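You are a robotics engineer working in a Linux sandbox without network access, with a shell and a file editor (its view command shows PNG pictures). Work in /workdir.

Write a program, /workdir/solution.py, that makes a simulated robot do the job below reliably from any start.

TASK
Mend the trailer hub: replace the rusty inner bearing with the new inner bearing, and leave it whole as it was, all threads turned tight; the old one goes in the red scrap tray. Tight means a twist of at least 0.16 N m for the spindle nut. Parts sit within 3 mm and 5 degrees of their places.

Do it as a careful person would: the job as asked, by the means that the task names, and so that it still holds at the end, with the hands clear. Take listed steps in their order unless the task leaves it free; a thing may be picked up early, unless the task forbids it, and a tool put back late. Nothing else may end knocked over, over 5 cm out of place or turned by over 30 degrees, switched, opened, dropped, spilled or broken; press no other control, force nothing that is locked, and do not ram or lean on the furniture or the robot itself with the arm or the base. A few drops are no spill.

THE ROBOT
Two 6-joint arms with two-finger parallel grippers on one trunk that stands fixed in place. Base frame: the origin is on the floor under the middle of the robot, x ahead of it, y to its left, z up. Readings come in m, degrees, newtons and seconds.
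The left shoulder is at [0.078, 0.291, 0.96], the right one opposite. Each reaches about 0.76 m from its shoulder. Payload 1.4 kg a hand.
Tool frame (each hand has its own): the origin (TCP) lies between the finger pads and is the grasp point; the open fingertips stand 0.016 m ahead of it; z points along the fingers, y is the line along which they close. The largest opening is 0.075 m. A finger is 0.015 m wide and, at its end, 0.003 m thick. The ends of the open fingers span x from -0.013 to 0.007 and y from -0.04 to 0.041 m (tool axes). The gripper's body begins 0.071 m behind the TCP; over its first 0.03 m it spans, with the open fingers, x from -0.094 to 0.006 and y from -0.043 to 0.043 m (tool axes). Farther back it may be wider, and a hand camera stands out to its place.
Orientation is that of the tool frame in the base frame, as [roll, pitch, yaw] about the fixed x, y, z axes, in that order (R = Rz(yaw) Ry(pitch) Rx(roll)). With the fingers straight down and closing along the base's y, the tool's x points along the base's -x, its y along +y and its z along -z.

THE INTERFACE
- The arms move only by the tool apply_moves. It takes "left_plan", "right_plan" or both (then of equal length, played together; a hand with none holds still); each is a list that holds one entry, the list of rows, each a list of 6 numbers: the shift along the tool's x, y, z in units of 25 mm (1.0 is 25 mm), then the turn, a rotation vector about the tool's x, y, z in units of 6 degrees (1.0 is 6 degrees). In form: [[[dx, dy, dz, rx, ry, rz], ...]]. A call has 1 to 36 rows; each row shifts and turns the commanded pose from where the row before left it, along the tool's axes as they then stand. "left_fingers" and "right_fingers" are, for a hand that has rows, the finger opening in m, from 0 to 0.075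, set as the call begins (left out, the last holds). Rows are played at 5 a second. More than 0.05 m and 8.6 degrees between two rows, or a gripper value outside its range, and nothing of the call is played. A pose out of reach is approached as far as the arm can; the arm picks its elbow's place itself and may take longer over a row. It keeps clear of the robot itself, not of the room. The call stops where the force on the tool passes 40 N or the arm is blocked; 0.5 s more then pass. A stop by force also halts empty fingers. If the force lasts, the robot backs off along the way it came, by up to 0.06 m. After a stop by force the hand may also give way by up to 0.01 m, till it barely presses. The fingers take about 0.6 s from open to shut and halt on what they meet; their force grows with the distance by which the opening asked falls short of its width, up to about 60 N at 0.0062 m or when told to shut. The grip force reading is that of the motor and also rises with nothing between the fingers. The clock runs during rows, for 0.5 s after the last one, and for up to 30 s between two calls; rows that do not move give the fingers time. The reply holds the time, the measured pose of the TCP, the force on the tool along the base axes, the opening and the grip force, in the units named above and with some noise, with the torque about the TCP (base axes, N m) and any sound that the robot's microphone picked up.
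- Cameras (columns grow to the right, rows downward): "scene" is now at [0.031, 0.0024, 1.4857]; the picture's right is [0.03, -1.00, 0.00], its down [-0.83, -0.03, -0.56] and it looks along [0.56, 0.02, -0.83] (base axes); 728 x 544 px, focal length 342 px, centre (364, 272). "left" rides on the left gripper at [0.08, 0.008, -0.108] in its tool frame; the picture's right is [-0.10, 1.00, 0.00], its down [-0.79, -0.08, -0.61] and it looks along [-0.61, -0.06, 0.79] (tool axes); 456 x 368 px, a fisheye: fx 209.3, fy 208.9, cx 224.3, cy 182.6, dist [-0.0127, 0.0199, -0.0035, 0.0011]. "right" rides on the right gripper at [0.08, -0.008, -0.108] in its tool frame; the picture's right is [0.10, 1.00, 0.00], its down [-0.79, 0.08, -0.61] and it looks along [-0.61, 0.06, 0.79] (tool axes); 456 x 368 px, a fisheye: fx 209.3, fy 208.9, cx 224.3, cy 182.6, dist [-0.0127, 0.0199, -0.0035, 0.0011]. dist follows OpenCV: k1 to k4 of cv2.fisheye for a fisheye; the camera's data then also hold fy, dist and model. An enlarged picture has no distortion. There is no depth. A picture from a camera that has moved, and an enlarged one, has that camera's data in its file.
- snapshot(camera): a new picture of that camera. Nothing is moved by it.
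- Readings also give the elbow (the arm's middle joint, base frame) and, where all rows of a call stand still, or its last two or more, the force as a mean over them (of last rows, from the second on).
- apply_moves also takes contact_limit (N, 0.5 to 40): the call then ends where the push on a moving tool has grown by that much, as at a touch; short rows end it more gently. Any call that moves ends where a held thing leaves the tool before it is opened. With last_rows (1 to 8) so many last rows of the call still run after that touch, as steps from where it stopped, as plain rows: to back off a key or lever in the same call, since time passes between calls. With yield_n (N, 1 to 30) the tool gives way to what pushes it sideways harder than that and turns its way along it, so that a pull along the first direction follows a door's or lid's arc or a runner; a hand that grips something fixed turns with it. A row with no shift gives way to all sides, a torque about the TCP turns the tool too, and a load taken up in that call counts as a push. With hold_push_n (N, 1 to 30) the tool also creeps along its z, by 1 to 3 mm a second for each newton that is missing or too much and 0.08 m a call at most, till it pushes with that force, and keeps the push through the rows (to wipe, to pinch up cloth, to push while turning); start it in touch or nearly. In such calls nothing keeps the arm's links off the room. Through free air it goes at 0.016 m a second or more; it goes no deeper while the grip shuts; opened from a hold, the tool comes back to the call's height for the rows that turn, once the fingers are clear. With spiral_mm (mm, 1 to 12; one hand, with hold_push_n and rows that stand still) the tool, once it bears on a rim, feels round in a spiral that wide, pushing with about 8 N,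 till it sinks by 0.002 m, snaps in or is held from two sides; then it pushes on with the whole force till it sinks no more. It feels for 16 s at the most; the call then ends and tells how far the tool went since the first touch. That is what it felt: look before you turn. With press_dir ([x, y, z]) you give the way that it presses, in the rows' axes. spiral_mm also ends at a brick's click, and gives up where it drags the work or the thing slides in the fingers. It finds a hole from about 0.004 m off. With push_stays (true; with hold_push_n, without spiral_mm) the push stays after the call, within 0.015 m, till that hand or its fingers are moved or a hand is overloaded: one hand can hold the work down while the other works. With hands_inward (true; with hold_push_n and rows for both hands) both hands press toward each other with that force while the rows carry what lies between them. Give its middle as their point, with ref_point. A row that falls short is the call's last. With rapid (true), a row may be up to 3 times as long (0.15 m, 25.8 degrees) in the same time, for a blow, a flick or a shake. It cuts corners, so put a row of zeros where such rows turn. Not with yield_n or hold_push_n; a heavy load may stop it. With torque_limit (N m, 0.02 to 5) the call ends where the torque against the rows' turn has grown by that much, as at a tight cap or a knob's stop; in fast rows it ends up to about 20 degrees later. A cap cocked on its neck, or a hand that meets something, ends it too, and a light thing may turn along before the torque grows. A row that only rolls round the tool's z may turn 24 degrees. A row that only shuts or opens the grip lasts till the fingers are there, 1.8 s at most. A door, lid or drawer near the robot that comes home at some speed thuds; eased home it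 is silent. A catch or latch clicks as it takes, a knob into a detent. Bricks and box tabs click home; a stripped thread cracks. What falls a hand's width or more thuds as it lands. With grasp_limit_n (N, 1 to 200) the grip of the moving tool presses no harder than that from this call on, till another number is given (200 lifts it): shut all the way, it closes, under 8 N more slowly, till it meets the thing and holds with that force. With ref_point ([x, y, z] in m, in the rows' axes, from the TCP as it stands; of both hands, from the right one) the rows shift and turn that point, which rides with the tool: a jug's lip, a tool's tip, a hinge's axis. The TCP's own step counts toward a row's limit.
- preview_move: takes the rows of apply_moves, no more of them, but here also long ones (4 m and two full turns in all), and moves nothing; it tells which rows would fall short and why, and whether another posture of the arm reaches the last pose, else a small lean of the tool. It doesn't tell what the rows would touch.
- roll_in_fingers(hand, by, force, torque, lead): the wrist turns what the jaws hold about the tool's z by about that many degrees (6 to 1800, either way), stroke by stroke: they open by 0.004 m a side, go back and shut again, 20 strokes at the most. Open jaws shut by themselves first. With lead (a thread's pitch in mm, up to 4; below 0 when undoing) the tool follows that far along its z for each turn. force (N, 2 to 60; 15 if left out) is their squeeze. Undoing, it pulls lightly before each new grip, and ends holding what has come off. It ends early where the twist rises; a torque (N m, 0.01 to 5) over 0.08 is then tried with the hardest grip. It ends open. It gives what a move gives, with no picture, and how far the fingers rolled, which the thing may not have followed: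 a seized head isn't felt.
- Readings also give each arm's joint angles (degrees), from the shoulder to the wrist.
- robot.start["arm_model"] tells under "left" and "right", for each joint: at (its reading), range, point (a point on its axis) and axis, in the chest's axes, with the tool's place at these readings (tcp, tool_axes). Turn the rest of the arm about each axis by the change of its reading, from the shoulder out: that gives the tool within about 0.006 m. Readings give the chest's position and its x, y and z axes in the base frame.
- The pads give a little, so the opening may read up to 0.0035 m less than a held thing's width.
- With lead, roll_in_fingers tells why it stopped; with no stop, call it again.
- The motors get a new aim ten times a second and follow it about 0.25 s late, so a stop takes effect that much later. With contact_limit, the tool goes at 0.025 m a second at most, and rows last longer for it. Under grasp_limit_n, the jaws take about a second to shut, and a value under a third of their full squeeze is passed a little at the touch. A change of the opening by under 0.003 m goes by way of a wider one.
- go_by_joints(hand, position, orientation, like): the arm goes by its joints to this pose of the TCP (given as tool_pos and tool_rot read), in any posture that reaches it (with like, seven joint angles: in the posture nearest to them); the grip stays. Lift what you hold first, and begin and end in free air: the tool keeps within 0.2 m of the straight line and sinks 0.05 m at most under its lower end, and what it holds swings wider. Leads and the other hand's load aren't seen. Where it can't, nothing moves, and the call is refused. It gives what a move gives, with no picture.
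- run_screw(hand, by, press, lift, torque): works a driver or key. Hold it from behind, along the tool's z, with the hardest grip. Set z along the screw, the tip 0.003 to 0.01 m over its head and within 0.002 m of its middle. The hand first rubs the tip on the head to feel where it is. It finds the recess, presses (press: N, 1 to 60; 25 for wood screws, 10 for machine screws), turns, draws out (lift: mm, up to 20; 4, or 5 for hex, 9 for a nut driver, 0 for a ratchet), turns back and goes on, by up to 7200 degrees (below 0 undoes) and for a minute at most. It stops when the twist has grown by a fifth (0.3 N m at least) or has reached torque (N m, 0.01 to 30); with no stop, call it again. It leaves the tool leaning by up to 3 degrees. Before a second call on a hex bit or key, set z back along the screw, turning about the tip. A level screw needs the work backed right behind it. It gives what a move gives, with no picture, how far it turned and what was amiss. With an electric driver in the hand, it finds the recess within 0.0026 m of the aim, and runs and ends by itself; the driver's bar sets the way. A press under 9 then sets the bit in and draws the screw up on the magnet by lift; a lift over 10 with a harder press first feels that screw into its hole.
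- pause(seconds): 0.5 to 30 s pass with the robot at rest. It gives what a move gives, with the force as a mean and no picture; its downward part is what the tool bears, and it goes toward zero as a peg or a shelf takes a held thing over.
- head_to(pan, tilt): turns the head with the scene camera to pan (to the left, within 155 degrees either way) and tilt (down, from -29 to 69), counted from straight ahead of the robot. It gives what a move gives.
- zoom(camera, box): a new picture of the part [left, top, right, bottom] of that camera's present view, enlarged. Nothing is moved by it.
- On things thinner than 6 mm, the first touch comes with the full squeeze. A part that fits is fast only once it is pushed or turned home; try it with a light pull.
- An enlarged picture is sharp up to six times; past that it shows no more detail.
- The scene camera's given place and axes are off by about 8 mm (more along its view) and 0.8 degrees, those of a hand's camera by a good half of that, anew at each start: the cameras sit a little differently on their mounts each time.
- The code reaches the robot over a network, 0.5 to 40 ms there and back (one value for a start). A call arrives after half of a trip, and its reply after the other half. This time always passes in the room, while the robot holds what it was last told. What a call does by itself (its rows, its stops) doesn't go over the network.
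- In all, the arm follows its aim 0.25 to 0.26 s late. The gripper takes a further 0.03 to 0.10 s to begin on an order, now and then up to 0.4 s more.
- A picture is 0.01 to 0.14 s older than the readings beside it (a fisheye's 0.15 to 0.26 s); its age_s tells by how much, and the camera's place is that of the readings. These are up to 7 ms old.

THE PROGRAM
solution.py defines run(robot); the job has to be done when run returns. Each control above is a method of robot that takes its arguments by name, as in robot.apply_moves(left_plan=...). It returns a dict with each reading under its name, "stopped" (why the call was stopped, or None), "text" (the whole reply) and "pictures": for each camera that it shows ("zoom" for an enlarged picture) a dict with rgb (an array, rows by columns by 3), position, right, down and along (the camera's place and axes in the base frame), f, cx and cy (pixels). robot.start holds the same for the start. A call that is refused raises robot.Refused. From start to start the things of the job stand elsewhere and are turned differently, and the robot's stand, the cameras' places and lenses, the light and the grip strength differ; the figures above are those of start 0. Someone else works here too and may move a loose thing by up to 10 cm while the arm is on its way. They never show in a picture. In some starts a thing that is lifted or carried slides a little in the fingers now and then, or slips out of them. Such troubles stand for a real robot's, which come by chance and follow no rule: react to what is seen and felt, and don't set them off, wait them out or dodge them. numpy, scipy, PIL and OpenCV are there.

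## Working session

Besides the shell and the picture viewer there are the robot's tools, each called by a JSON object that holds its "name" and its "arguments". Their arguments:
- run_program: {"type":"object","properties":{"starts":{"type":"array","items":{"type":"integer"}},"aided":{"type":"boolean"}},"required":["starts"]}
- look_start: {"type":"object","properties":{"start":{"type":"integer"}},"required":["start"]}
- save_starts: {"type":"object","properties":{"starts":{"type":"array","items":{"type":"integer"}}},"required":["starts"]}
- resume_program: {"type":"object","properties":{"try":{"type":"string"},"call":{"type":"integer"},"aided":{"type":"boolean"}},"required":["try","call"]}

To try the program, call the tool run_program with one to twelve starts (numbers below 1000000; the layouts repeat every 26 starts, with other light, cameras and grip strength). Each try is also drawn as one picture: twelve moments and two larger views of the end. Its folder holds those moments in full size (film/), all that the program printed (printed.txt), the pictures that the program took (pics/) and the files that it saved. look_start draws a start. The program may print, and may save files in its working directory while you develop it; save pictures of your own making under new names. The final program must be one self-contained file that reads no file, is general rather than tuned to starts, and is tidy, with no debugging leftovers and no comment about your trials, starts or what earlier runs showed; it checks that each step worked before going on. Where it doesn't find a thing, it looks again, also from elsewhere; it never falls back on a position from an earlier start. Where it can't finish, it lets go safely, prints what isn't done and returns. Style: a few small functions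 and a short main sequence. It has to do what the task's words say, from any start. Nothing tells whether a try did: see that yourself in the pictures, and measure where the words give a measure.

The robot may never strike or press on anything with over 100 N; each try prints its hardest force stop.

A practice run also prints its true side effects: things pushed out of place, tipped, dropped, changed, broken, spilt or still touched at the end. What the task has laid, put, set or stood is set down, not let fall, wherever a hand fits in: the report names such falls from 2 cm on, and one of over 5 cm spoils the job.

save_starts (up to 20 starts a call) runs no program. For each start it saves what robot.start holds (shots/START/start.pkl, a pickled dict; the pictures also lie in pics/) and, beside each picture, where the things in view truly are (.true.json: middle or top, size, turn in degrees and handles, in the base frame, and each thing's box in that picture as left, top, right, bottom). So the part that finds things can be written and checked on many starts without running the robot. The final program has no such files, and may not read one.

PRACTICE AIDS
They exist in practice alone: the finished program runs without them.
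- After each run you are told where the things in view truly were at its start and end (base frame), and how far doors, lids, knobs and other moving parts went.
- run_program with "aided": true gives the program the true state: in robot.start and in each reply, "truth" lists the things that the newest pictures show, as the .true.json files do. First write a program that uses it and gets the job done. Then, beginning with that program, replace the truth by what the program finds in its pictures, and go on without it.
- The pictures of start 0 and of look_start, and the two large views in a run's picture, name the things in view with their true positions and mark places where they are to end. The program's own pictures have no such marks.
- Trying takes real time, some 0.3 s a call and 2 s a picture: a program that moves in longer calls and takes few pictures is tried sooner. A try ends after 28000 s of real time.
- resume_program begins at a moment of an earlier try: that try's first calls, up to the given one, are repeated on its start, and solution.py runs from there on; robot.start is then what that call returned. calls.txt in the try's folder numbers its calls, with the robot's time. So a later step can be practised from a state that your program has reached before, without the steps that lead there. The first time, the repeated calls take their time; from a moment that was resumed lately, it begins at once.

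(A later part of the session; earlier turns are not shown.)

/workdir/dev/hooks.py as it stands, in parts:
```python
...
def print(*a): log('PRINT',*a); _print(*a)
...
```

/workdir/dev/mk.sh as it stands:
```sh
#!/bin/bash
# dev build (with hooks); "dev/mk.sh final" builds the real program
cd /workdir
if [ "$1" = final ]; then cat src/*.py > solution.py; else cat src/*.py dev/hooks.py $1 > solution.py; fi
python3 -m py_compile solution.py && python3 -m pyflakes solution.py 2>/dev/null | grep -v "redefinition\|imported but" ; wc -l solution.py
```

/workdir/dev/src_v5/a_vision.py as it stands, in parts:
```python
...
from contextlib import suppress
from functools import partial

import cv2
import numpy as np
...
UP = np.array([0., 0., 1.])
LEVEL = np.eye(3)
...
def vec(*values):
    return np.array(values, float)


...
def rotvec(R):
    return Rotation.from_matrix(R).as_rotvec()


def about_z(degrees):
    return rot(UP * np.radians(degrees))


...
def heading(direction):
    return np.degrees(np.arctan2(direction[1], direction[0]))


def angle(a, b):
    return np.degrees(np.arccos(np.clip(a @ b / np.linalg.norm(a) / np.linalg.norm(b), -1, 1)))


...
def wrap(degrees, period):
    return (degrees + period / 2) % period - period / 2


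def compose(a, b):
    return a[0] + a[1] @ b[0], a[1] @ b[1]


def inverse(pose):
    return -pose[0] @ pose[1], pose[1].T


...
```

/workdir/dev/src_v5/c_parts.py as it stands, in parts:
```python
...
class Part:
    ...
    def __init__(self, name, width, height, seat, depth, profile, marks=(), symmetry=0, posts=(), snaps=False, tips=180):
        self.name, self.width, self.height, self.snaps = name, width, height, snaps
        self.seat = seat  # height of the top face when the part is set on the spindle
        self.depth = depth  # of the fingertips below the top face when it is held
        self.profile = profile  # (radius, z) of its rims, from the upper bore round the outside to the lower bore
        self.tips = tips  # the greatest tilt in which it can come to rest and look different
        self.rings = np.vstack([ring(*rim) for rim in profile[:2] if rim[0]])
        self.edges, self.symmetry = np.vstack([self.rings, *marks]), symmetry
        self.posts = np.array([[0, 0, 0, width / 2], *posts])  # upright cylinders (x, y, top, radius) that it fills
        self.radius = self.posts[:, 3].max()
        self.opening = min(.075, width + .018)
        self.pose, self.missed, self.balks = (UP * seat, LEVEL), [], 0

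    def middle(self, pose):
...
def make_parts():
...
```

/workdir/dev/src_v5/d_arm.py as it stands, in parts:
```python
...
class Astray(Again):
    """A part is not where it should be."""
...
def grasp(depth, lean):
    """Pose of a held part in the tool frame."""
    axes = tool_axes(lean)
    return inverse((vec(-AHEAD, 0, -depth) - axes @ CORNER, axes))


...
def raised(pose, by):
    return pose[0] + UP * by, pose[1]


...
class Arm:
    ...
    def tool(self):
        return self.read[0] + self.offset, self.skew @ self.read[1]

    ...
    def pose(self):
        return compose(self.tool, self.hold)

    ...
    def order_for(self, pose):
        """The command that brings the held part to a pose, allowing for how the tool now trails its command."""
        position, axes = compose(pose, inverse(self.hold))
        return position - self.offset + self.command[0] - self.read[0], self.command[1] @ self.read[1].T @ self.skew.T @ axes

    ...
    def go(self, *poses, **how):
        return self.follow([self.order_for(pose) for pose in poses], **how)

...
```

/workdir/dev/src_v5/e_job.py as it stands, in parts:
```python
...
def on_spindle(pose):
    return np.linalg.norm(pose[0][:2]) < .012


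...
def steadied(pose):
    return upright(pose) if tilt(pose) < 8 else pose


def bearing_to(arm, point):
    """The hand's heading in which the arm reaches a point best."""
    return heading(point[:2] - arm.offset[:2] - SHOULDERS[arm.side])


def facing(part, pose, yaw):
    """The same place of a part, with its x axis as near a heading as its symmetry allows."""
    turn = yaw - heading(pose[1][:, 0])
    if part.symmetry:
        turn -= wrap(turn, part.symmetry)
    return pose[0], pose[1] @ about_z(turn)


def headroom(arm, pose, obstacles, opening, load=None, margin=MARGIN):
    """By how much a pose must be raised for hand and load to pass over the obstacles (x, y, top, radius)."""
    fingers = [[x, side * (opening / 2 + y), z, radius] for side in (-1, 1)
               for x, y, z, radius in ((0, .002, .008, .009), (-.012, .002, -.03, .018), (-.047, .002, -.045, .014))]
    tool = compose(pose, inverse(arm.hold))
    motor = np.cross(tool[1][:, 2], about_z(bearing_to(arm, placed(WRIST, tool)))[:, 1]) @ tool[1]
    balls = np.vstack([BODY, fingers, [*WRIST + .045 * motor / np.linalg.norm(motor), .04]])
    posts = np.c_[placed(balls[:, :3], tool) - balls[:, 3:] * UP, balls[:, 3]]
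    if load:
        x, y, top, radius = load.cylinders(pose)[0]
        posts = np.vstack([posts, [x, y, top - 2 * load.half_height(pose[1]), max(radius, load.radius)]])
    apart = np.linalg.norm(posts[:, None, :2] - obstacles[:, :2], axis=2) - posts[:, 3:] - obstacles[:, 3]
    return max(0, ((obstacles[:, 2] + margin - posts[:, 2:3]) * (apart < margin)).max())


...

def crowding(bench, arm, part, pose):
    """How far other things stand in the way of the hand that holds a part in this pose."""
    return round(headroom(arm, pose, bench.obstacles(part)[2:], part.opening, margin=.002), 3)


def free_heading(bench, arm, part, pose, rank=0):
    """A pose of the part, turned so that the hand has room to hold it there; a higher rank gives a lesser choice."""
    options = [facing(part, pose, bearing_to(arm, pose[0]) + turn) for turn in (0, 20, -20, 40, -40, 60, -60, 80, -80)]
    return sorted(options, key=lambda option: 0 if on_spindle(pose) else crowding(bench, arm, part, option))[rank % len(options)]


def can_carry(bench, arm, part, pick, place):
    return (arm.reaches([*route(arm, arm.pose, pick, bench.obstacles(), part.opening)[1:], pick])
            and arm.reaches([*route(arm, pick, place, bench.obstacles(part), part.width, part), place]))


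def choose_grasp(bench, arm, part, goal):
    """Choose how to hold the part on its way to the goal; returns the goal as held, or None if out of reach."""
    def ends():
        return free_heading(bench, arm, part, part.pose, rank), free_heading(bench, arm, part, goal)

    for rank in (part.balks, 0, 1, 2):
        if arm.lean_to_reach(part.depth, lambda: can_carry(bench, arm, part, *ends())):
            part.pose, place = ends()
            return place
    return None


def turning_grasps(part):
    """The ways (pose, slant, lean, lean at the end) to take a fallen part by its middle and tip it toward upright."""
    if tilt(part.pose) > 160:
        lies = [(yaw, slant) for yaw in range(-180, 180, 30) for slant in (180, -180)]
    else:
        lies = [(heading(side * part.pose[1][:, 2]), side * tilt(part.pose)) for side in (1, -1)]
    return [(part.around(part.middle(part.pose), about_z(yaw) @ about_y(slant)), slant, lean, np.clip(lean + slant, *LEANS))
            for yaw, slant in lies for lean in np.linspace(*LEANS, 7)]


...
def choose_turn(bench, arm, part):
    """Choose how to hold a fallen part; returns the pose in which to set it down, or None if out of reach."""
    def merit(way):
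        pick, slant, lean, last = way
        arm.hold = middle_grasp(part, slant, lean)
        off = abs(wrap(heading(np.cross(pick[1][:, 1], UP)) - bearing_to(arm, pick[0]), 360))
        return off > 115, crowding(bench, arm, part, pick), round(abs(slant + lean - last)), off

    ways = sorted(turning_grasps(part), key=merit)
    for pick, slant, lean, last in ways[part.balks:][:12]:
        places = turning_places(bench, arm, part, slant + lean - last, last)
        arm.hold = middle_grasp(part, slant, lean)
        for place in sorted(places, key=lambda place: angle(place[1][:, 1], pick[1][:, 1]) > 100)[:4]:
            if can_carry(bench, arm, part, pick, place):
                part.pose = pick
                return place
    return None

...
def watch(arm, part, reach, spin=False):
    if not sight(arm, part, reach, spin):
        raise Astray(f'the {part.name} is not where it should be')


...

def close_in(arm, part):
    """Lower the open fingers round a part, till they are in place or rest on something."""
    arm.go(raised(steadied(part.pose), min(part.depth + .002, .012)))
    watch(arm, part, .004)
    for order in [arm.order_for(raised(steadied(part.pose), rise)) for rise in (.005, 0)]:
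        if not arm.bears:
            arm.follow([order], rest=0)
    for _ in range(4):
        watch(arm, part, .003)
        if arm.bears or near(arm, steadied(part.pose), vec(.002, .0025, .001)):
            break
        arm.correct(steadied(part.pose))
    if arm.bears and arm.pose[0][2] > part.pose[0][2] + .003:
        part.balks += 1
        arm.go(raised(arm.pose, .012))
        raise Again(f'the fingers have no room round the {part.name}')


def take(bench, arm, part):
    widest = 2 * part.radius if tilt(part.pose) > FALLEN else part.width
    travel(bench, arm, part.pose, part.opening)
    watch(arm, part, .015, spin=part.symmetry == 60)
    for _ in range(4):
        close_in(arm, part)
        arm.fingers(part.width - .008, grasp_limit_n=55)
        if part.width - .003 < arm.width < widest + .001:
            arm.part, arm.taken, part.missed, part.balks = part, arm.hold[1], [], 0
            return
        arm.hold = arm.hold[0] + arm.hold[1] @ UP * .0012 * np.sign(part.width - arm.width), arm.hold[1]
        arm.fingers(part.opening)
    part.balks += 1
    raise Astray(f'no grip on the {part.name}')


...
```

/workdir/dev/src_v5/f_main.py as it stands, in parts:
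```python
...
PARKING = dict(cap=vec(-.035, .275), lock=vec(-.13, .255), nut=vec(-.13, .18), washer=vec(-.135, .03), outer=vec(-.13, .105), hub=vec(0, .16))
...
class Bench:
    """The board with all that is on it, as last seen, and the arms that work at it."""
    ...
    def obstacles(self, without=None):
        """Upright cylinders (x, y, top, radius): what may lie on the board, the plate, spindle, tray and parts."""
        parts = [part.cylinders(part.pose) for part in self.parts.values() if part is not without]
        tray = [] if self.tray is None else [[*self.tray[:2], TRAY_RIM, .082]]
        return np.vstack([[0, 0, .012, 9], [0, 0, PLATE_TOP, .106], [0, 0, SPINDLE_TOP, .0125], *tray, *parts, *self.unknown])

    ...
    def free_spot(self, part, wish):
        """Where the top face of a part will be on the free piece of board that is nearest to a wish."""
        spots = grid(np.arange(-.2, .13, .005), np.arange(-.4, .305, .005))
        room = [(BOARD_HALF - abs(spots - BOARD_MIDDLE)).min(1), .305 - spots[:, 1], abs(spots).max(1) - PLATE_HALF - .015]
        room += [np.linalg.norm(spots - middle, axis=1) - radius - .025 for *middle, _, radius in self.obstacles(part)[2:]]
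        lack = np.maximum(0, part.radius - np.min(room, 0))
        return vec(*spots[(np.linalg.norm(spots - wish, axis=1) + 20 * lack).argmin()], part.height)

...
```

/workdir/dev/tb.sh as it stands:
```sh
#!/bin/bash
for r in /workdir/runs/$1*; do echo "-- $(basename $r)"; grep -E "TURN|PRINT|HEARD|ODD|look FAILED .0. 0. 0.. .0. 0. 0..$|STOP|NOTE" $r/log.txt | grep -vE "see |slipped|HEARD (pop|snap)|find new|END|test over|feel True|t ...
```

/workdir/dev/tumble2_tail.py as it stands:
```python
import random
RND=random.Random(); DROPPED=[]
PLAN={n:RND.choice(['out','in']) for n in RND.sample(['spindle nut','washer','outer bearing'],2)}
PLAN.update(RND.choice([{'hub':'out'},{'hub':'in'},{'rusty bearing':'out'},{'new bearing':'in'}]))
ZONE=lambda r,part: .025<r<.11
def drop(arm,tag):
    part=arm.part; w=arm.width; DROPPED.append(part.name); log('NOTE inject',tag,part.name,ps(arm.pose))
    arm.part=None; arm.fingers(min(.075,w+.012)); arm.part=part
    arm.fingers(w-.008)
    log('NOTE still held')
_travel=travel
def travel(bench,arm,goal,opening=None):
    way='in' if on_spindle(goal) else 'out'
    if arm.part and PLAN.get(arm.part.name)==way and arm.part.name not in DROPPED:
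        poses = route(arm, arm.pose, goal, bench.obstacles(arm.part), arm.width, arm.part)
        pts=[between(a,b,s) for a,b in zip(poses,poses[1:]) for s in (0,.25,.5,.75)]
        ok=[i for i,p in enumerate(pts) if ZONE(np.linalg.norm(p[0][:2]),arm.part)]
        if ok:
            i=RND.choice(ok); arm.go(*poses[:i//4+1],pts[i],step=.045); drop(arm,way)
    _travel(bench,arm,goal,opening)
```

```bash
cd /workdir; grep -n -A42 "inject out spindle" runs/044_start114/log.txt | sed -E 's/ t\[[^]]*\]//; s/ Tz [^ ]*//; s/\| look.*//' | cut -c1-150
```

```text
141: 243.3 NOTE inject out spindle nut [-49.9 68.8 113.4] y-10
142- 244.3  HEARD thud
143- 244.3 #194 l 1r [-49.1 69.1 114.4] y-10 lag [-0.5 -1.9 -0.4] F [-1.3 -0.2 -0.4] w 0.0409 0.0 
144- 245.2 #195 l 1r [-49.1 69.1 114.4] y-10 lag [-0.5 -1.9 -0.4] F [0.2 -0.1 -0.2] w 0.021 0.1 
145- 245.2 PRINT the spindle nut slipped from the fingers
146- 246.4 #196 l 2r [-49.1 69.2 114.4] y-10 lag [-0.5 -1.8 -0.4] F [0.5 0.2 0.8] w 0.0479 0.1 
147- 247.1 #197 l 1r [-47.5 68.1 117.2] y-9 lag [-0.3 -2.6 -1.4] F [0.4 -0.4 -0.9] w 0.0479 0.2 
148- 250.1 #198 l 12r [-231.2 307.8 252.9] y0 lag [-1.5 -0.5 -1.5] F [0.4 0.6 1. ] w 0.0749 0.1 
149- 251.1 NOTE find spindle nut [-51.6 69.5 26.2] y111 true (array([-50. , 69. , 26.5]), -10.0, 0)
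150- 251.1 === CARRY spindle nut [-51.6 69.5 26.2] y-69 -> [-130. 180. 13.] y0 t[0. 0.] lean 17 previews 2 call 220
151- 270.7 #221 l 1r [-231. 307.6 262.2] y0 lag [-1.6 -0.7 -1.6] F [0.3 0.9 0.1] w 0.0749 0.1 
152- 273.7 #222 l 12r [-49.5 70.3 77. ] y-69 lag [0.4 0.1 -0.6] F [-1.9 -0.2 0.5] w 0.0479 0.1 
153- 273.7  see spind 0.62 [-50.3 70.8 28.1] y-69 | err [-0.3 1.8 1.6] y-10 t0 
154- 275.5 #225 l 3r [-50.5 71.8 41.3] y-69 lag [0.3 1.1 1.2] F [-0.3 2. 3.4] w 0.0479 0.0 
155- 275.5  see spind 0.58 [-50.6 71.5 28.2] y-71 | err [-0.6 2.5 1.7] y-10 t0 
156- 276.5 #228 l 1r [-49.6 75.1 35.4] y-70 lag [1.2 4.6 3.4] F [-0.9 3.2 9.1] w 0.0479 0.2 
157- 276.5  see spind 0.61 [-50.4 71.8 28.4] y-70 | err [-0.4 2.8 1.9] y-10 t0 
158- 277.6 #231 l 2r [-50.6 74.3 43.1] y-70 lag [-0.3 2.8 -2.3] F [0.2 0.6 -1. ] w 0.0479 0.4 
159- 277.6 PRINT the fingers have no room round the spindle nut
160- 277.6 === CARRY spindle nut [-50.4 71.8 28.4] y-70 -> [-130. 180. 13.] y-0 t[0. 0.] lean 17 previews 2 call 233
161- 278.7 #234 l 2r [-51.7 71.7 75.7] y-70 lag [-1.4 0.3 -2.7] F [0.5 0. -1.1] w 0.0479 0.0 
162- 279.9 #235 l 3r [-49.4 70.1 77.7] y-70 lag [-0.5 -1.4 -1. ] F [-1.1 -0.2 -0.2] w 0.0479 0.1 
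163- 279.9  see spind 0.64 [-50.4 71.6 28.1] y-69 | err [-0.4 2.6 1.6] y-10 t0 
164- 281.7 #238 l 3r [-50.8 72.4 40.1] y-69 lag [-0.9 -0.6 -0.5] F [-1.7 1.2 2.5] w 0.0479 0.0 
165- 281.7  see spind 0.58 [-50.6 72. 28. ] y-71 | err [-0.6 3. 1.5] y-10 t0 
166- 282.7 #241 l 1r [-50.5 75.2 35.1] y-70 lag [-0.8 2.5 1.7] F [-0.6 2.1 8.8] w 0.0479 0.0 
167- 282.7  see spind 0.61 [-49.9 72. 28.6] y-70 | err [0.1 3. 2.1] y-10 t0 
168- 283.8 #244 l 2r [-49.7 75.1 43.6] y-70 lag [-1.2 1.4 -2.7] F [-0.2 0.1 -0.6] w 0.0479 0.1 
169- 283.8 PRINT the fingers have no room round the spindle nut
170- 283.8 === CARRY spindle nut [-49.9 72. 28.6] y-70 -> [-130. 180. 13.] y0 t[0. 0.] lean 17 previews 2 call 246
171- 284.9 #247 l 2r [-50.3 75.1 76.5] y-70 lag [-1.8 1.4 -2.3] F [1. 1.1 -0.9] w 0.0479 0.0 
172- 286.1 #248 l 3r [-49.1 71.6 77.5] y-70 lag [-1. 1. -0.9] F [-2.4 0. 0.7] w 0.0479 0.1 
173- 286.1  see spind 0.63 [-50.1 71. 27.8] y-70 | err [-0.1 2. 1.3] y-10 t0 
174- 287.9 #251 l 3r [-50.6 71.8 42. ] y-70 lag [-1.5 1.9 1.8] F [0.1 1.6 6.1] w 0.0479 0.1 
175- 287.9  see spind 0.58 [-50.7 71.5 28.7] y-71 | err [-0.7 2.5 2.2] y-10 t0 
176- 288.9 #254 l 1r [-49.8 75.2 36.9] y-70 lag [-0.6 5.5 5.1] F [-4.4 4.4 13.4] w 0.0479 0.1 
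177- 288.9  see spind 0.61 [-50.6 72. 28.8] y-70 | err [-0.6 3. 2.3] y-10 t0 
178- 290.1 #257 l 2r [-50.1 74. 42.8] y-70 lag [-1.2 3.8 -1.5] F [0.7 1.5 -1. ] w 0.0479 0.5 
179- 290.1 PRINT the fingers have no room round the spindle nut
180- 290.1 === CARRY spindle nut [-50.6 72. 28.8] y-10 -> [-130. 180. 13.] y-0 t[0. 0.] lean 17 previews 2 call 259
181- 291.3 #260 l 3r [-50.9 70.5 108.7] y-71 lag [-2. 0.4 -1. ] F [0.1 0.6 -1.6] w 0.0479 0.0 
182- 293.8 #261 l 10r [-49.4 70.2 107.1] y-10 lag [-0.8 -1.2 -2. ] F [1.5 -0.3 -0.4] w 0.0479 0.0 
183- 293.8  see spind 0.67 [-50.2 69.4 27.5] y-10 | err [-0.2 0.4 1. ] y-10 t0 
```

```bash
cd /workdir; grep -n -B8 -A8 "PRINT the dust cap is not" runs/044_start117/log.txt | sed -E 's/ t\[[^]]*\]//; s/ Tz [^ ]*//' | cut -c1-160; grep -h "held thing left" runs/0[2-4]*/log.txt | wc -l; for f in $(grep -l "held thing left" runs/0[2-4]*/log.txt); do grep -A2 "held thing left" $f | grep -E "#|PRINT" | sed -E 's/ y-?[0-9]+ t\[.*//; s/PRINT the//; s/ slipped.*//' | tr '\n' ' ' | cut -c1-150; echo $f | cut -d/ -f2; done
```

```text
765-1432.2 #1940 l 1r [0.3 -1.1 116.4] y-18 lag [2. 1.8 5.9] F [-0.4 0. 0.5] w 0.0445 0.0 
766-1432.2  see nut l 0.65 [0.5 -0.2 115.8] y-18 | err [0.5 -0.2 -0.2] y-88 t0 | look [-0.3 0.3 -0.5] [-0. -0. 0.1]
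767-1432.2 === CARRY dust cap [-33.7 271.2 50.5] y20 -> [0. 0. 120.] y-18 t[0. 0.] lean 17 previews 2 call 1944
768-1433.2 #1945 l 1r [1.2 -0.9 146.2] y-18 lag [2.2 2.2 4.3] F [1.1 -0.6 -0.5] w 0.0445 0.0 
769-1436.1 #1946 l 12r [-32.3 269.7 83.5] y20 lag [3.6 0.6 5.7] F [-1.7 -0.4 0.3] w 0.0728 0.2 
770-1436.1  see dust 0.84 [-36. 272.1 50.3] y20 | err [2. 2.1 -2.7] y-52 t0 | look [4.2 -9.4 -0.9] [-2.4 -0.8 -0.1]
771-1437.4 #1949 l 2r [-35.9 276.6 65.3] y20 lag [3.6 5.3 8.7] F [-0.4 -0.4 0.8] w 0.0728 0.0 
772-1437.4  see dust 0.04 [-33.5 271.7 53.6] y20 | err [3.5 6.7 -0.4] y-52 t1 | look [0.6 3.6 3.5] [0.8 -0.3 0.2]
773:1437.4 PRINT the dust cap is not where it should be
774-1438.7 #1952 l 3r [-36.5 275.6 98.4] y20 lag [2.5 0.6 4.1] F [-2.9 -0.4 0.5] w 0.0728 0.1 
775-1439.5 #1953 l 1r [-36.5 275.1 102. ] y20 lag [2.5 -0.2 4.7] F [3.1 1.5 -1.7] w 0.0728 0.1 
776-1441.8 #1954 l 9r [-228.7 308.1 250.1] y0 lag [1.7 2. 4. ] F [1.1 0.4 0.1] w 0.0728 0.0 
777-1442.8 NOTE find dust cap [-37.4 269.1 48. ] y-0 true (array([-38., 265., 53.]), -51.0, 0)
778-1442.8 === CARRY dust cap [-37.4 269.1 48. ] y21 -> [0. 0. 120.] y-17 t[0. 0.] lean 17 previews 2 call 1976
779-1471.5 #1977 l 1r [-228.1 307.9 271.8] y0 lag [1.5 1.7 3.9] F [-1.1 -0.1 -0.1] w 0.0728 0.0 
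780-1473.8 #1978 l 9r [-36. 267. 82.2] y21 lag [2.9 -0.4 6.7] F [-2. -0.3 1.1] w 0.0728 0.1 
781-1473.8  see dust 0.83 [-34. 267.3 50.3] y21 | err [4. 2.3 -2.7] y-51 t0 | look [0.5 -4.8 -3.6] [-0.9 0.4 -0.2]
14
 219.1 #188 l 12r [-81.1 109.9  47.3] yaw -12 tilt [-0.9  0.6] lag [0. 0. 0.] F [-3.3  1.   0.8] Tz -0.02 w 0.0 13.5   219.1  spindle nut  290.2 #302 
021_start6
  76.8 #106 l 2r [21.8 -4.3 113.4]   76.8 PRINT Not finished: stopped in row 1 (left hand): the held thing left the tool; the commanded pose is now th
025_start3
  23.1 #36 l 13r [-18.4 147. 85.5]   23.1  dust cap 
030_start63
 218.9 #184 l 12r [-128.3 179.6 36.4]  218.9  spindle nut  629.1 #713 l 14r [-54.6 106.4 73. ]  629.1  nut lock 
032_start80
  27.8 #41 l 1r [-30.7 255. 54.4]   27.8 PRINT left arm: stopped in row 1 (left hand): the held thing left the tool; the commanded pose is now the mea
035_start81
 386.1 #454 l 11r [6.1 0.3 181.6]  386.1  hub 
040_start101
 285.2 #248 l 11r [-129.9 182.2 37.6]  285.2  spindle nut 
044_start113
```

```bash
cd /workdir; python3 - <<'E'
s=open('src/e_job.py').read()
a=s.index('def crowding('); b=s.index('def can_carry(')
s=s[:a]+'''def crowding(bench, arm, part, pose):
    """How far other things stand in the way of the hand that holds a part in this pose."""
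    if on_spindle(pose):
        return 0
    return round(headroom(arm, pose, bench.obstacles(part)[2:], part.opening, margin=.002), 3)


def awkwardness(bench, arm, part, pick):
    """The crowding at a pick, and more for each vain try with the hand turned much the same."""
    axes = compose(pick, inverse(arm.hold))[1]
    return crowding(bench, arm, part, pick) + .02 * sum(np.linalg.norm(rotvec(axes.T @ tried)) < .25 for tried in part.tried)


def headings(arm, part, pose):
    """The same place of a part, turned ever farther from the heading in which the arm reaches it best."""
    return [facing(part, pose, bearing_to(arm, pose[0]) + turn) for turn in (0, 20, -20, 40, -40, 60, -60, 80, -80)]


def sideways(arm, pose):
    return abs(wrap(heading(pose[1][:, 1]) - 90 - bearing_to(arm, pose[0]), 360))


def free_heading(bench, arm, part, pose):
    return min(headings(arm, part, pose), key=partial(crowding, bench, arm, part))


'''+s[b:]
a=s.index('    def ends():'); b=s.index('def turning_grasps(')
s=s[:a]+'''    def merit(way):
        pick, lean = way
        arm.hold = grasp(part.depth, lean)
        return awkwardness(bench, arm, part, pick), lean + sideways(arm, pick) / 2

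    for pick, lean in sorted(product(headings(arm, part, part.pose), range(17, 39, 3)), key=merit):
        arm.hold = grasp(part.depth, lean - 3)
        place = free_heading(bench, arm, part, goal)
        if can_carry(bench, arm, part, pick, place):
            part.pose, arm.hold = pick, grasp(part.depth, lean)
            return place
    return None


'''+s[b:]
s=s.replace('''        off = abs(wrap(heading(np.cross(pick[1][:, 1], UP)) - bearing_to(arm, pick[0]), 360))
        return off > 115, crowding(bench, arm, part, pick), round(abs(slant + lean - last)), off

    ways = sorted(turning_grasps(part), key=merit)
    for pick, slant, lean, last in ways[part.balks:][:12]:
''','''        return sideways(arm, pick) > 115, awkwardness(bench, arm, part, pick), round(abs(slant + lean - last)), sideways(arm, pick)

    for pick, slant, lean, last in sorted(turning_grasps(part), key=merit)[:12]:
''')
s=s.replace('''def close_in(arm, part):
    """Lower the open fingers round a part, till they are in place or rest on something."""
    arm.go(raised(steadied(part.pose), min(part.depth + .002, .012)))
    watch(arm, part, .004)
    for order in [arm.order_for(raised(steadied(part.pose), rise)) for rise in (.005, 0)]:
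''','''def close_in(bench, arm, part):
    """Lower the open fingers round a part, till they are in place or rest on something."""
    clear = max(min(part.depth + .002, .012), crowding(bench, arm, part, steadied(part.pose)))
    arm.go(raised(steadied(part.pose), clear))
    watch(arm, part, .004)
    rises = 0, *np.arange(.005, max(clear - .003, .006), .006)
    for order in [arm.order_for(raised(steadied(part.pose), rise)) for rise in reversed(rises)]:
''')
s=s.replace("""        part.balks += 1
        arm.go(raised(arm.pose, .012))""","""        arm.go(raised(arm.pose, .012))""")
s=s.replace("""    for _ in range(4):
        close_in(arm, part)
""","""    part.tried.append(arm.tool[1])
    for _ in range(4):
        close_in(bench, arm, part)
""")
s=s.replace("arm.part, arm.taken, part.missed, part.balks = part, arm.hold[1], [], 0","arm.part, arm.taken, part.missed, part.tried = part, arm.hold[1], [], []")
s=s.replace("""    part.balks += 1
    raise Astray(f'no grip""","""    raise Astray(f'no grip""")
s=s.replace("((0, .002, .008, .009), (-.012, .002, -.03, .018), (-.047, .002, -.045, .014))]","FINGER]")
s=s.replace("""    fingers = [[x, side * (opening / 2 + y), z, radius] for side in (-1, 1)
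               for x, y, z, radius in FINGER]
""","""    fingers = [[x, side * (opening / 2 + .002), z, radius] for side in (-1, 1) for x, z, radius in FINGER]
""")
s=s.replace("WRIST = ","FINGER = (0, .008, .009), (-.022, -.015, .011), (-.012, -.03, .018), (-.047, -.045, .014)  # balls (x, z, radius)\nWRIST = ")
open('src/e_job.py','w').write(s)
s=open('src/c_parts.py').read()
s=s.replace("        self.pose, self.missed, self.balks = (UP * seat, LEVEL), [], 0\n","        self.pose = UP * seat, LEVEL\n        self.missed, self.tried = [], []  # poses in which the hand did not find it, and the hand's axes in vain tries\n")
open('src/c_parts.py','w').write(s)
s=open('src/a_vision.py').read()
s=s.replace("from functools import partial\n","from functools import partial\nfrom itertools import product\n")
open('src/a_vision.py','w').write(s)
E
grep -n "balks" src/*.py
cat > /tmp/u5.py <<'E'
exec(open('/workdir/dev/offl.py').read())
class A: side='left'; offset=-vec(.49,.165,.749)
arm=A(); b=Bench.__new__(Bench); b.parts=make_parts(); b.unknown=[]; b.tray=vec(-.105,-.29,0)
def can_carry(*a): return True
P=b.parts; P['new'].pose=vec(0,-.17,.018),LEVEL
def show(n,pose,goal=None):
    p=P[n]; old=p.pose; p.pose=pose; g=choose_grasp(b,arm,p,goal or (UP*p.seat,LEVEL))
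    print(n,pose[0]*1000,'bearing %.0f -> heading %.0f lean %.0f crowd %.3f'%(bearing_to(arm,pose[0]),heading(p.pose[1][:,0]),angle(arm.hold[1][:,2],-UP),crowding(b,arm,p,p.pose)),'place %.0f crowd %.3f'%(heading(g[1][:,0]),crowding(b,arm,p,g))); p.pose=old
for n in PARKING:
    g=b.free_spot(P[n],PARKING[n]),LEVEL; show(n,P[n].pose,g); P[n].pose=g
for n in reversed(PARKING):
    show(n,P[n].pose); P[n].pose=UP*P[n].seat,LEVEL
print()
for n in ('cap','lock'): P[n].pose=b.free_spot(P[n],PARKING[n]),LEVEL
show('nut',(vec(-.05,.069,.0265),about_z(-10))); P['nut'].pose=b.free_spot(P['nut'],PARKING['nut']),LEVEL
show('washer',(vec(-.095,.021,.004),LEVEL))
show('lock',(vec(-.026,.054,.07),LEVEL))
for xy in ((.07,-.13),(-.03,-.116),(-.11,-.134),(.04,-.12),(.09,-.12)): show('new',(vec(*xy,.018),LEVEL))
E
python3 /tmp/u5.py
```

```text
cap [  0.   0. 120.] bearing -17 -> heading -17 lean 17 crowd 0.000 place 22 crowd 0.000
lock [  0.   0. 116.] bearing -17 -> heading -17 lean 17 crowd 0.000 place 25 crowd 0.000
nut [  0.   0. 110.] bearing -17 -> heading 0 lean 17 crowd 0.000 place -0 crowd 0.000
washer [ 0.  0. 90.] bearing -17 -> heading -17 lean 17 crowd 0.000 place -19 crowd 0.000
outer [ 0.  0. 86.] bearing -17 -> heading -17 lean 17 crowd 0.000 place -4 crowd 0.000
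hub [ 0.  0. 76.] bearing -17 -> heading 0 lean 17 crowd 0.000 place 0 crowd 0.000
hub [  0. 160.  53.] bearing 5 -> heading 0 lean 17 crowd 0.000 place 0 crowd 0.000
outer [-130.  105.   19.] bearing -4 -> heading -4 lean 17 crowd 0.000 place -17 crowd 0.000
washer [-135.   30.    4.] bearing -19 -> heading -19 lean 17 crowd 0.000 place -17 crowd 0.000
nut [-130.  180.   13.] bearing 11 -> heading -0 lean 17 crowd 0.000 place 0 crowd 0.000
lock [-130.  255.   12.] bearing 25 -> heading 25 lean 17 crowd 0.000 place -17 crowd 0.000
cap [-35. 275.  53.] bearing 22 -> heading 22 lean 17 crowd 0.000 place -17 crowd 0.000

nut [-50.   69.   26.5] bearing -9 -> heading -70 lean 35 crowd 0.000 place 0 crowd 0.000
washer [-95.  21.   4.] bearing -18 -> heading -18 lean 17 crowd 0.000 place -17 crowd 0.000
lock [-26.  54.  70.] bearing -11 -> heading 49 lean 17 crowd 0.000 place -17 crowd 0.000
new [  70. -130.   18.] bearing -28 -> heading -28 lean 17 crowd 0.000 place -17 crowd 0.000
new [ -30. -116.   18.] bearing -32 -> heading -32 lean 17 crowd 0.000 place -17 crowd 0.000
new [-110. -134.   18.] bearing -41 -> heading -41 lean 17 crowd 0.000 place -17 crowd 0.000
new [  40. -120.   18.] bearing -29 -> heading -29 lean 17 crowd 0.000 place -17 crowd 0.000
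new [  90. -120.   18.] bearing -26 -> heading -26 lean 17 crowd 0.000 place -17 crowd 0.000
```

```bash
cd /workdir; grep -A60 "NOTE find washer" runs/044_start112/log.txt | grep -E "CARRY|#.*F \[[^]]* (1?[7-9]|[1-4][0-9])\.[0-9]? ?\]|STOP|PRINT" | sed -E 's/ t\[[^]]*\]//g; s/ Tz [^ ]*//; s/previews.*//' | cut -c1-120 | head -16; sed -i 's/^FINGER = .*/FINGER = [(0, .008, .009), (-.012, -.03, .018), *((z - .0126, z, .007) for z in np.arange(0, -.06, -.011))]  # x, z, radius/' src/e_job.py; python3 /tmp/u5.py | tail -15
```

```text
 567.9 === CARRY washer [-96.7 21.3 1.4] y-19 -> [0. 0. 90.] y-17 lean 17 
 580.1 #722 l 3r [-92.6 26.4 13.1] y-19 lag [0.6 5.7 3.6] F [-10.2 1.7 18.2] w 0.0565 0.0 
 581.2 PRINT the fingers have no room round the washer
 581.2 === CARRY washer [-94.8 20.9 3.4] y21 -> [0. 0. 90.] y-17 lean 17 
 586.4  STOP stopped in row 4 (left hand): the force on the tool passed i
 586.4 PRINT left arm: stopped in row 4 (left hand): the force on the tool passed its limit at 40 N (the readings are fr
 586.4 === CARRY washer [-95. 21.3 3.4] y21 -> [0. 0. 90.] y-17 lean 17 
 590.1 #741 l 4r [-101. 20.1 17.6] y21 lag [-6.3 -1. 9.1] F [-8.5 2.1 29.6] w 0.0558 0.1 
 591.2 #746 l 2r [-96.9 17.7 29.7] y21 lag [-4.4 -1.6 3.1] F [-3.1 0.6 7.5] w 0.0563 0.1 
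 591.2 PRINT the fingers have no room round the washer
 591.2 === CARRY washer [-95.2 21.3 3.8] y-59 -> [0. 0. 90.] y-17 lean 17 
 596.6  STOP stopped in row 3 (left hand): the force on the tool passed i
 596.6 PRINT left arm: stopped in row 3 (left hand): the force on the tool passed its limit at 45 N (the readings are fr
 596.6 === CARRY washer [-94.9 20. 2.8] y-19 -> [0. 0. 90.] y-17 lean 17 
 600.9 #760 l 3r [-92.9 26.2 12.4] y-18 lag [1.7 3.5 3.5] F [-7. 2. 15.2] w 0.0565 0.0 
 602.1 PRINT the fingers have no room round the washer
hub [  0. 160.  53.] bearing 5 -> heading 0 lean 17 crowd 0.000 place 0 crowd 0.000
outer [-130.  105.   19.] bearing -4 -> heading -4 lean 17 crowd 0.000 place -17 crowd 0.000
washer [-135.   30.    4.] bearing -19 -> heading -19 lean 17 crowd 0.000 place -17 crowd 0.000
nut [-130.  180.   13.] bearing 11 -> heading -0 lean 17 crowd 0.000 place 0 crowd 0.000
lock [-130.  255.   12.] bearing 25 -> heading 25 lean 17 crowd 0.000 place -17 crowd 0.000
cap [-35. 275.  53.] bearing 22 -> heading 22 lean 17 crowd 0.000 place -17 crowd 0.000

nut [-50.   69.   26.5] bearing -9 -> heading -70 lean 35 crowd 0.000 place 0 crowd 0.000
washer [-95.  21.   4.] bearing -18 -> heading -18 lean 23 crowd 0.000 place -17 crowd 0.000
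lock [-26.  54.  70.] bearing -11 -> heading 49 lean 17 crowd 0.000 place -17 crowd 0.000
new [  70. -130.   18.] bearing -28 -> heading -28 lean 17 crowd 0.000 place -17 crowd 0.000
new [ -30. -116.   18.] bearing -32 -> heading -32 lean 17 crowd 0.000 place -17 crowd 0.000
new [-110. -134.   18.] bearing -41 -> heading -41 lean 17 crowd 0.000 place -17 crowd 0.000
new [  40. -120.   18.] bearing -29 -> heading -29 lean 17 crowd 0.000 place -17 crowd 0.000
new [  90. -120.   18.] bearing -26 -> heading -26 lean 17 crowd 0.000 place -17 crowd 0.000
```

```bash
cd /workdir; sed -i 's/part.opening, margin=.002), 3)/part.opening, margin=.006), 3)/' src/e_job.py; python3 /tmp/u5.py | sed 's/  */ /g'; dev/mk.sh
```

```text
cap [ 0. 0. 120.] bearing -17 -> heading -17 lean 17 crowd 0.000 place 22 crowd 0.000
lock [ 0. 0. 116.] bearing -17 -> heading -17 lean 17 crowd 0.000 place 25 crowd 0.000
nut [ 0. 0. 110.] bearing -17 -> heading 0 lean 17 crowd 0.000 place -0 crowd 0.000
washer [ 0. 0. 90.] bearing -17 -> heading -17 lean 17 crowd 0.000 place -19 crowd 0.000
outer [ 0. 0. 86.] bearing -17 -> heading -17 lean 17 crowd 0.000 place -4 crowd 0.000
hub [ 0. 0. 76.] bearing -17 -> heading 0 lean 17 crowd 0.000 place 0 crowd 0.000
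hub [ 0. 160. 53.] bearing 5 -> heading 0 lean 17 crowd 0.000 place 0 crowd 0.000
outer [-130. 105. 19.] bearing -4 -> heading -4 lean 17 crowd 0.000 place -17 crowd 0.000
washer [-135. 30. 4.] bearing -19 -> heading -19 lean 17 crowd 0.000 place -17 crowd 0.000
nut [-130. 180. 13.] bearing 11 -> heading -0 lean 17 crowd 0.000 place 0 crowd 0.000
lock [-130. 255. 12.] bearing 25 -> heading 25 lean 17 crowd 0.000 place -17 crowd 0.000
cap [-35. 275. 53.] bearing 22 -> heading 22 lean 17 crowd 0.000 place -17 crowd 0.000

nut [-50. 69. 26.5] bearing -9 -> heading -70 lean 38 crowd 0.013 place 0 crowd 0.000
washer [-95. 21. 4.] bearing -18 -> heading -18 lean 29 crowd 0.000 place -17 crowd 0.000
lock [-26. 54. 70.] bearing -11 -> heading -91 lean 35 crowd 0.001 place -17 crowd 0.000
new [ 70. -130. 18.] bearing -28 -> heading -28 lean 17 crowd 0.000 place -17 crowd 0.000
new [ -30. -116. 18.] bearing -32 -> heading -52 lean 17 crowd 0.000 place -17 crowd 0.000
new [-110. -134. 18.] bearing -41 -> heading -41 lean 17 crowd 0.000 place -17 crowd 0.000
new [ 40. -120. 18.] bearing -29 -> heading -9 lean 17 crowd 0.000 place -17 crowd 0.000
new [ 90. -120. 18.] bearing -26 -> heading -26 lean 17 crowd 0.000 place -17 crowd 0.000
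1416 solution.py
```

```bash
cd /workdir; sed -i 's|return awkwardness(bench, arm, part, pick), lean + sideways(arm, pick) / 2|return awkwardness(bench, arm, part, pick) + .0002 * lean + .0001 * sideways(arm, pick)|' src/e_job.py; python3 /tmp/u5.py | sed 's/  */ /g' | tail -8; sed -i "s/^PLAN=.*/PLAN={n:RND.choice(['out','in']) for n in RND.sample(['spindle nut','washer','outer bearing','nut lock'],2)}/; /^PLAN.update/d; s/.025<r<.11/.05<r<.105/" dev/tumble2_tail.py; dev/mk.sh dev/tumble2_tail.py
```

```text
nut [-50. 69. 26.5] bearing -9 -> heading -70 lean 38 crowd 0.013 place 0 crowd 0.000
washer [-95. 21. 4.] bearing -18 -> heading -18 lean 29 crowd 0.000 place -17 crowd 0.000
lock [-26. 54. 70.] bearing -11 -> heading -91 lean 35 crowd 0.001 place -17 crowd 0.000
new [ 70. -130. 18.] bearing -28 -> heading -28 lean 17 crowd 0.000 place -17 crowd 0.000
new [ -30. -116. 18.] bearing -32 -> heading -52 lean 17 crowd 0.000 place -17 crowd 0.000
new [-110. -134. 18.] bearing -41 -> heading -41 lean 17 crowd 0.000 place -17 crowd 0.000
new [ 40. -120. 18.] bearing -29 -> heading -9 lean 17 crowd 0.000 place -17 crowd 0.000
new [ 90. -120. 18.] bearing -26 -> heading -26 lean 17 crowd 0.000 place -17 crowd 0.000
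1435 solution.py
```

{"name": "run_program", "arguments": {"starts": [118,119,120,121,122,123], "aided": true}}

```text
start 118: the program ran to its end; ended at 1230 s after 1636 calls; force stops 1, the hardest at 40 N; side effects: none; picture: runs/045_start118/film.png
truly, at the start (base frame, m): new inner bearing middle [0.542, 0.035, 0.758], turned -29.0 degrees; four stud aluminum hub middle [0.54, 0.165, 0.805], turned -90.0 degrees; tall dust cap middle [0.54, 0.165, 0.843], turned -90.0 degrees; scrap top [0.435, -0.125, 0.753], turned -90.0 degrees; red scrap tray middle [0.435, -0.125, 0.761], turned -90.0 degrees; hub job board middle [0.505, 0.165, 0.748], turned -90.0 degrees; spindle stand middle [0.54, 0.165, 0.805], turned -90.0 degrees
truly, at the end (base frame, m): four stud aluminum hub middle [0.541, 0.165, 0.805], turned -90.0 degrees; small outer bearing middle [0.541, 0.165, 0.825], turned -154.0 degrees; gold thrust washer middle [0.54, 0.165, 0.837], turned -92.0 degrees; spindle nut middle [0.54, 0.165, 0.846], turned 105.0 degrees; red nut lock middle [0.399, 0.302, 0.755], turned 67.0 degrees; tall dust cap middle [0.505, 0.44, 0.776], turned -56.0 degrees; rusty inner bearing middle [0.437, -0.125, 0.762], turned -125.0 degrees; scrap top [0.435, -0.125, 0.753], turned -90.0 degrees; red scrap tray middle [0.435, -0.125, 0.761], turned -90.0 degrees
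the outer bearing slipped from the fingers
the spindle nut did not go to its place
the nut lock slipped from the fingers
left arm: stopped in row 1 (left hand): the force on the tool passed its limit at 40 N (the readings are from after the stop); the commanded pose is now the measured one
Not finished: the nut lock keeps going astray

start 119: the program ran to its end; ended at 784 s after 848 calls; force stops 0; side effects: none; picture: runs/045_start119/film.png
truly, at the start (base frame, m): new inner bearing middle [0.521, 0.01, 0.758], turned -153.0 degrees; four stud aluminum hub middle [0.44, 0.165, 0.805], turned -90.0 degrees; tall dust cap middle [0.44, 0.165, 0.843], turned -90.0 degrees; scrap top [0.335, -0.125, 0.753], turned -90.0 degrees; red scrap tray middle [0.335, -0.125, 0.761], turned -90.0 degrees; spindle stand middle [0.44, 0.165, 0.805], turned -90.0 degrees; hub job board middle [0.405, 0.165, 0.748], turned -90.0 degrees
truly, at the end (base frame, m): four stud aluminum hub middle [0.44, 0.165, 0.805], turned -90.0 degrees; tall dust cap middle [0.44, 0.165, 0.843], turned -86.0 degrees; rusty inner bearing middle [0.334, -0.126, 0.762], turned -127.0 degrees; scrap top [0.336, -0.124, 0.753], turned -90.0 degrees; red scrap tray middle [0.336, -0.124, 0.761], turned -90.0 degrees; hub job board middle [0.405, 0.165, 0.748], turned -90.0 degrees; spindle stand middle [0.44, 0.165, 0.805], turned -90.0 degrees
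the spindle nut slipped from the fingers
the nut lock slipped from the fingers
the dust cap is not where it should be

start 120: the program ran to its end; ended at 808 s after 1012 calls; force stops 2, the hardest at 45 N; side effects: none; picture: runs/045_start120/film.png
truly, at the start (base frame, m): new inner bearing middle [0.498, -0.132, 0.758], turned -96.0 degrees; four stud aluminum hub middle [0.44, 0.065, 0.805], turned -90.0 degrees; tall dust cap middle [0.44, 0.065, 0.843], turned -90.0 degrees; scrap top [0.382, -0.21, 0.753], turned 12.0 degrees; red scrap tray middle [0.382, -0.21, 0.761], turned 12.0 degrees; hub job board middle [0.405, 0.065, 0.748], turned -90.0 degrees; spindle stand middle [0.44, 0.065, 0.805], turned -90.0 degrees
truly, at the end (base frame, m): four stud aluminum hub middle [0.44, 0.065, 0.805], turned -90.0 degrees; tall dust cap middle [0.44, 0.065, 0.843], turned -89.0 degrees; rusty inner bearing middle [0.389, -0.207, 0.762], turned -118.0 degrees; scrap top [0.382, -0.21, 0.753], turned 12.0 degrees; red scrap tray middle [0.382, -0.21, 0.761], turned 12.0 degrees
the nut lock slipped from the fingers
the washer slipped from the fingers
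left arm: stopped in row 2 (left hand): the force on the tool passed its limit at 45 N (the readings are from after the stop); the commanded pose is now the measured one
the hub slipped from the fingers
the rusty bearing slipped from the fingers
left arm: stopped in row 1 (left hand): the force on the tool passed its limit at 40 N (the readings are from after the stop); the commanded pose is now the measured one

start 121: the program ran to its end; ended at 760 s after 887 calls; force stops 0; side effects: none; picture: runs/045_start121/film.png
truly, at the start (base frame, m): new inner bearing middle [0.518, -0.083, 0.758], turned 131.0 degrees; four stud aluminum hub middle [0.49, 0.115, 0.805], turned -90.0 degrees; tall dust cap middle [0.49, 0.115, 0.843], turned -90.0 degrees; scrap top [0.387, -0.105, 0.753], turned 73.0 degrees; red scrap tray middle [0.387, -0.105, 0.761], turned 73.0 degrees; hub job board middle [0.455, 0.115, 0.748], turned -90.0 degrees; spindle stand middle [0.49, 0.115, 0.805], turned -90.0 degrees
truly, at the end (base frame, m): four stud aluminum hub middle [0.49, 0.116, 0.805], turned -89.0 degrees; tall dust cap middle [0.49, 0.116, 0.843], turned -90.0 degrees; rusty inner bearing middle [0.389, -0.102, 0.762], turned -119.0 degrees; scrap top [0.387, -0.105, 0.753], turned 73.0 degrees; red scrap tray middle [0.387, -0.105, 0.761], turned 73.0 degrees
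the washer slipped from the fingers
the outer bearing slipped from the fingers

start 122: the program ran to its end; ended at 963 s after 1139 calls; force stops 0; side effects: none; picture: runs/045_start122/film.png
truly, at the start (base frame, m): new inner bearing middle [0.442, -0.085, 0.758], turned 17.0 degrees; four stud aluminum hub middle [0.44, 0.065, 0.805], turned -90.0 degrees; tall dust cap middle [0.44, 0.065, 0.843], turned -90.0 degrees; scrap top [0.402, -0.212, 0.753], turned -88.0 degrees; spindle stand middle [0.44, 0.065, 0.805], turned -90.0 degrees; hub job board middle [0.405, 0.065, 0.748], turned -90.0 degrees; red scrap tray middle [0.402, -0.212, 0.761], turned -88.0 degrees
truly, at the end (base frame, m): four stud aluminum hub middle [0.44, 0.066, 0.805], turned -90.0 degrees; tall dust cap middle [0.44, 0.066, 0.843], turned -89.0 degrees; rusty inner bearing middle [0.406, -0.208, 0.762], turned -115.0 degrees; scrap top [0.402, -0.212, 0.753], turned -88.0 degrees; red scrap tray middle [0.402, -0.212, 0.761], turned -88.0 degrees
the spindle nut slipped from the fingers
the washer slipped from the fingers
the outer bearing slipped from the fingers
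the outer bearing is not where it should be
the outer bearing is not where it should be

start 123: the program ran to its end; ended at 774 s after 937 calls; force stops 0; side effects: none; picture: runs/045_start123/film.png
truly, at the start (base frame, m): new inner bearing middle [0.503, -0.1, 0.758], turned 144.0 degrees; four stud aluminum hub middle [0.49, 0.115, 0.805], turned -90.0 degrees; tall dust cap middle [0.49, 0.115, 0.843], turned -90.0 degrees; scrap top [0.385, -0.175, 0.753], turned -90.0 degrees; red scrap tray middle [0.385, -0.175, 0.761], turned -90.0 degrees; hub job board middle [0.455, 0.115, 0.748], turned -90.0 degrees; spindle stand middle [0.49, 0.115, 0.805], turned -90.0 degrees
truly, at the end (base frame, m): four stud aluminum hub middle [0.49, 0.114, 0.805], turned -90.0 degrees; tall dust cap middle [0.49, 0.114, 0.843], turned -90.0 degrees; rusty inner bearing middle [0.386, -0.174, 0.762], turned -123.0 degrees; scrap top [0.385, -0.175, 0.753], turned -90.0 degrees; red scrap tray middle [0.385, -0.175, 0.761], turned -90.0 degrees
the washer slipped from the fingers
the spindle nut slipped from the fingers
```

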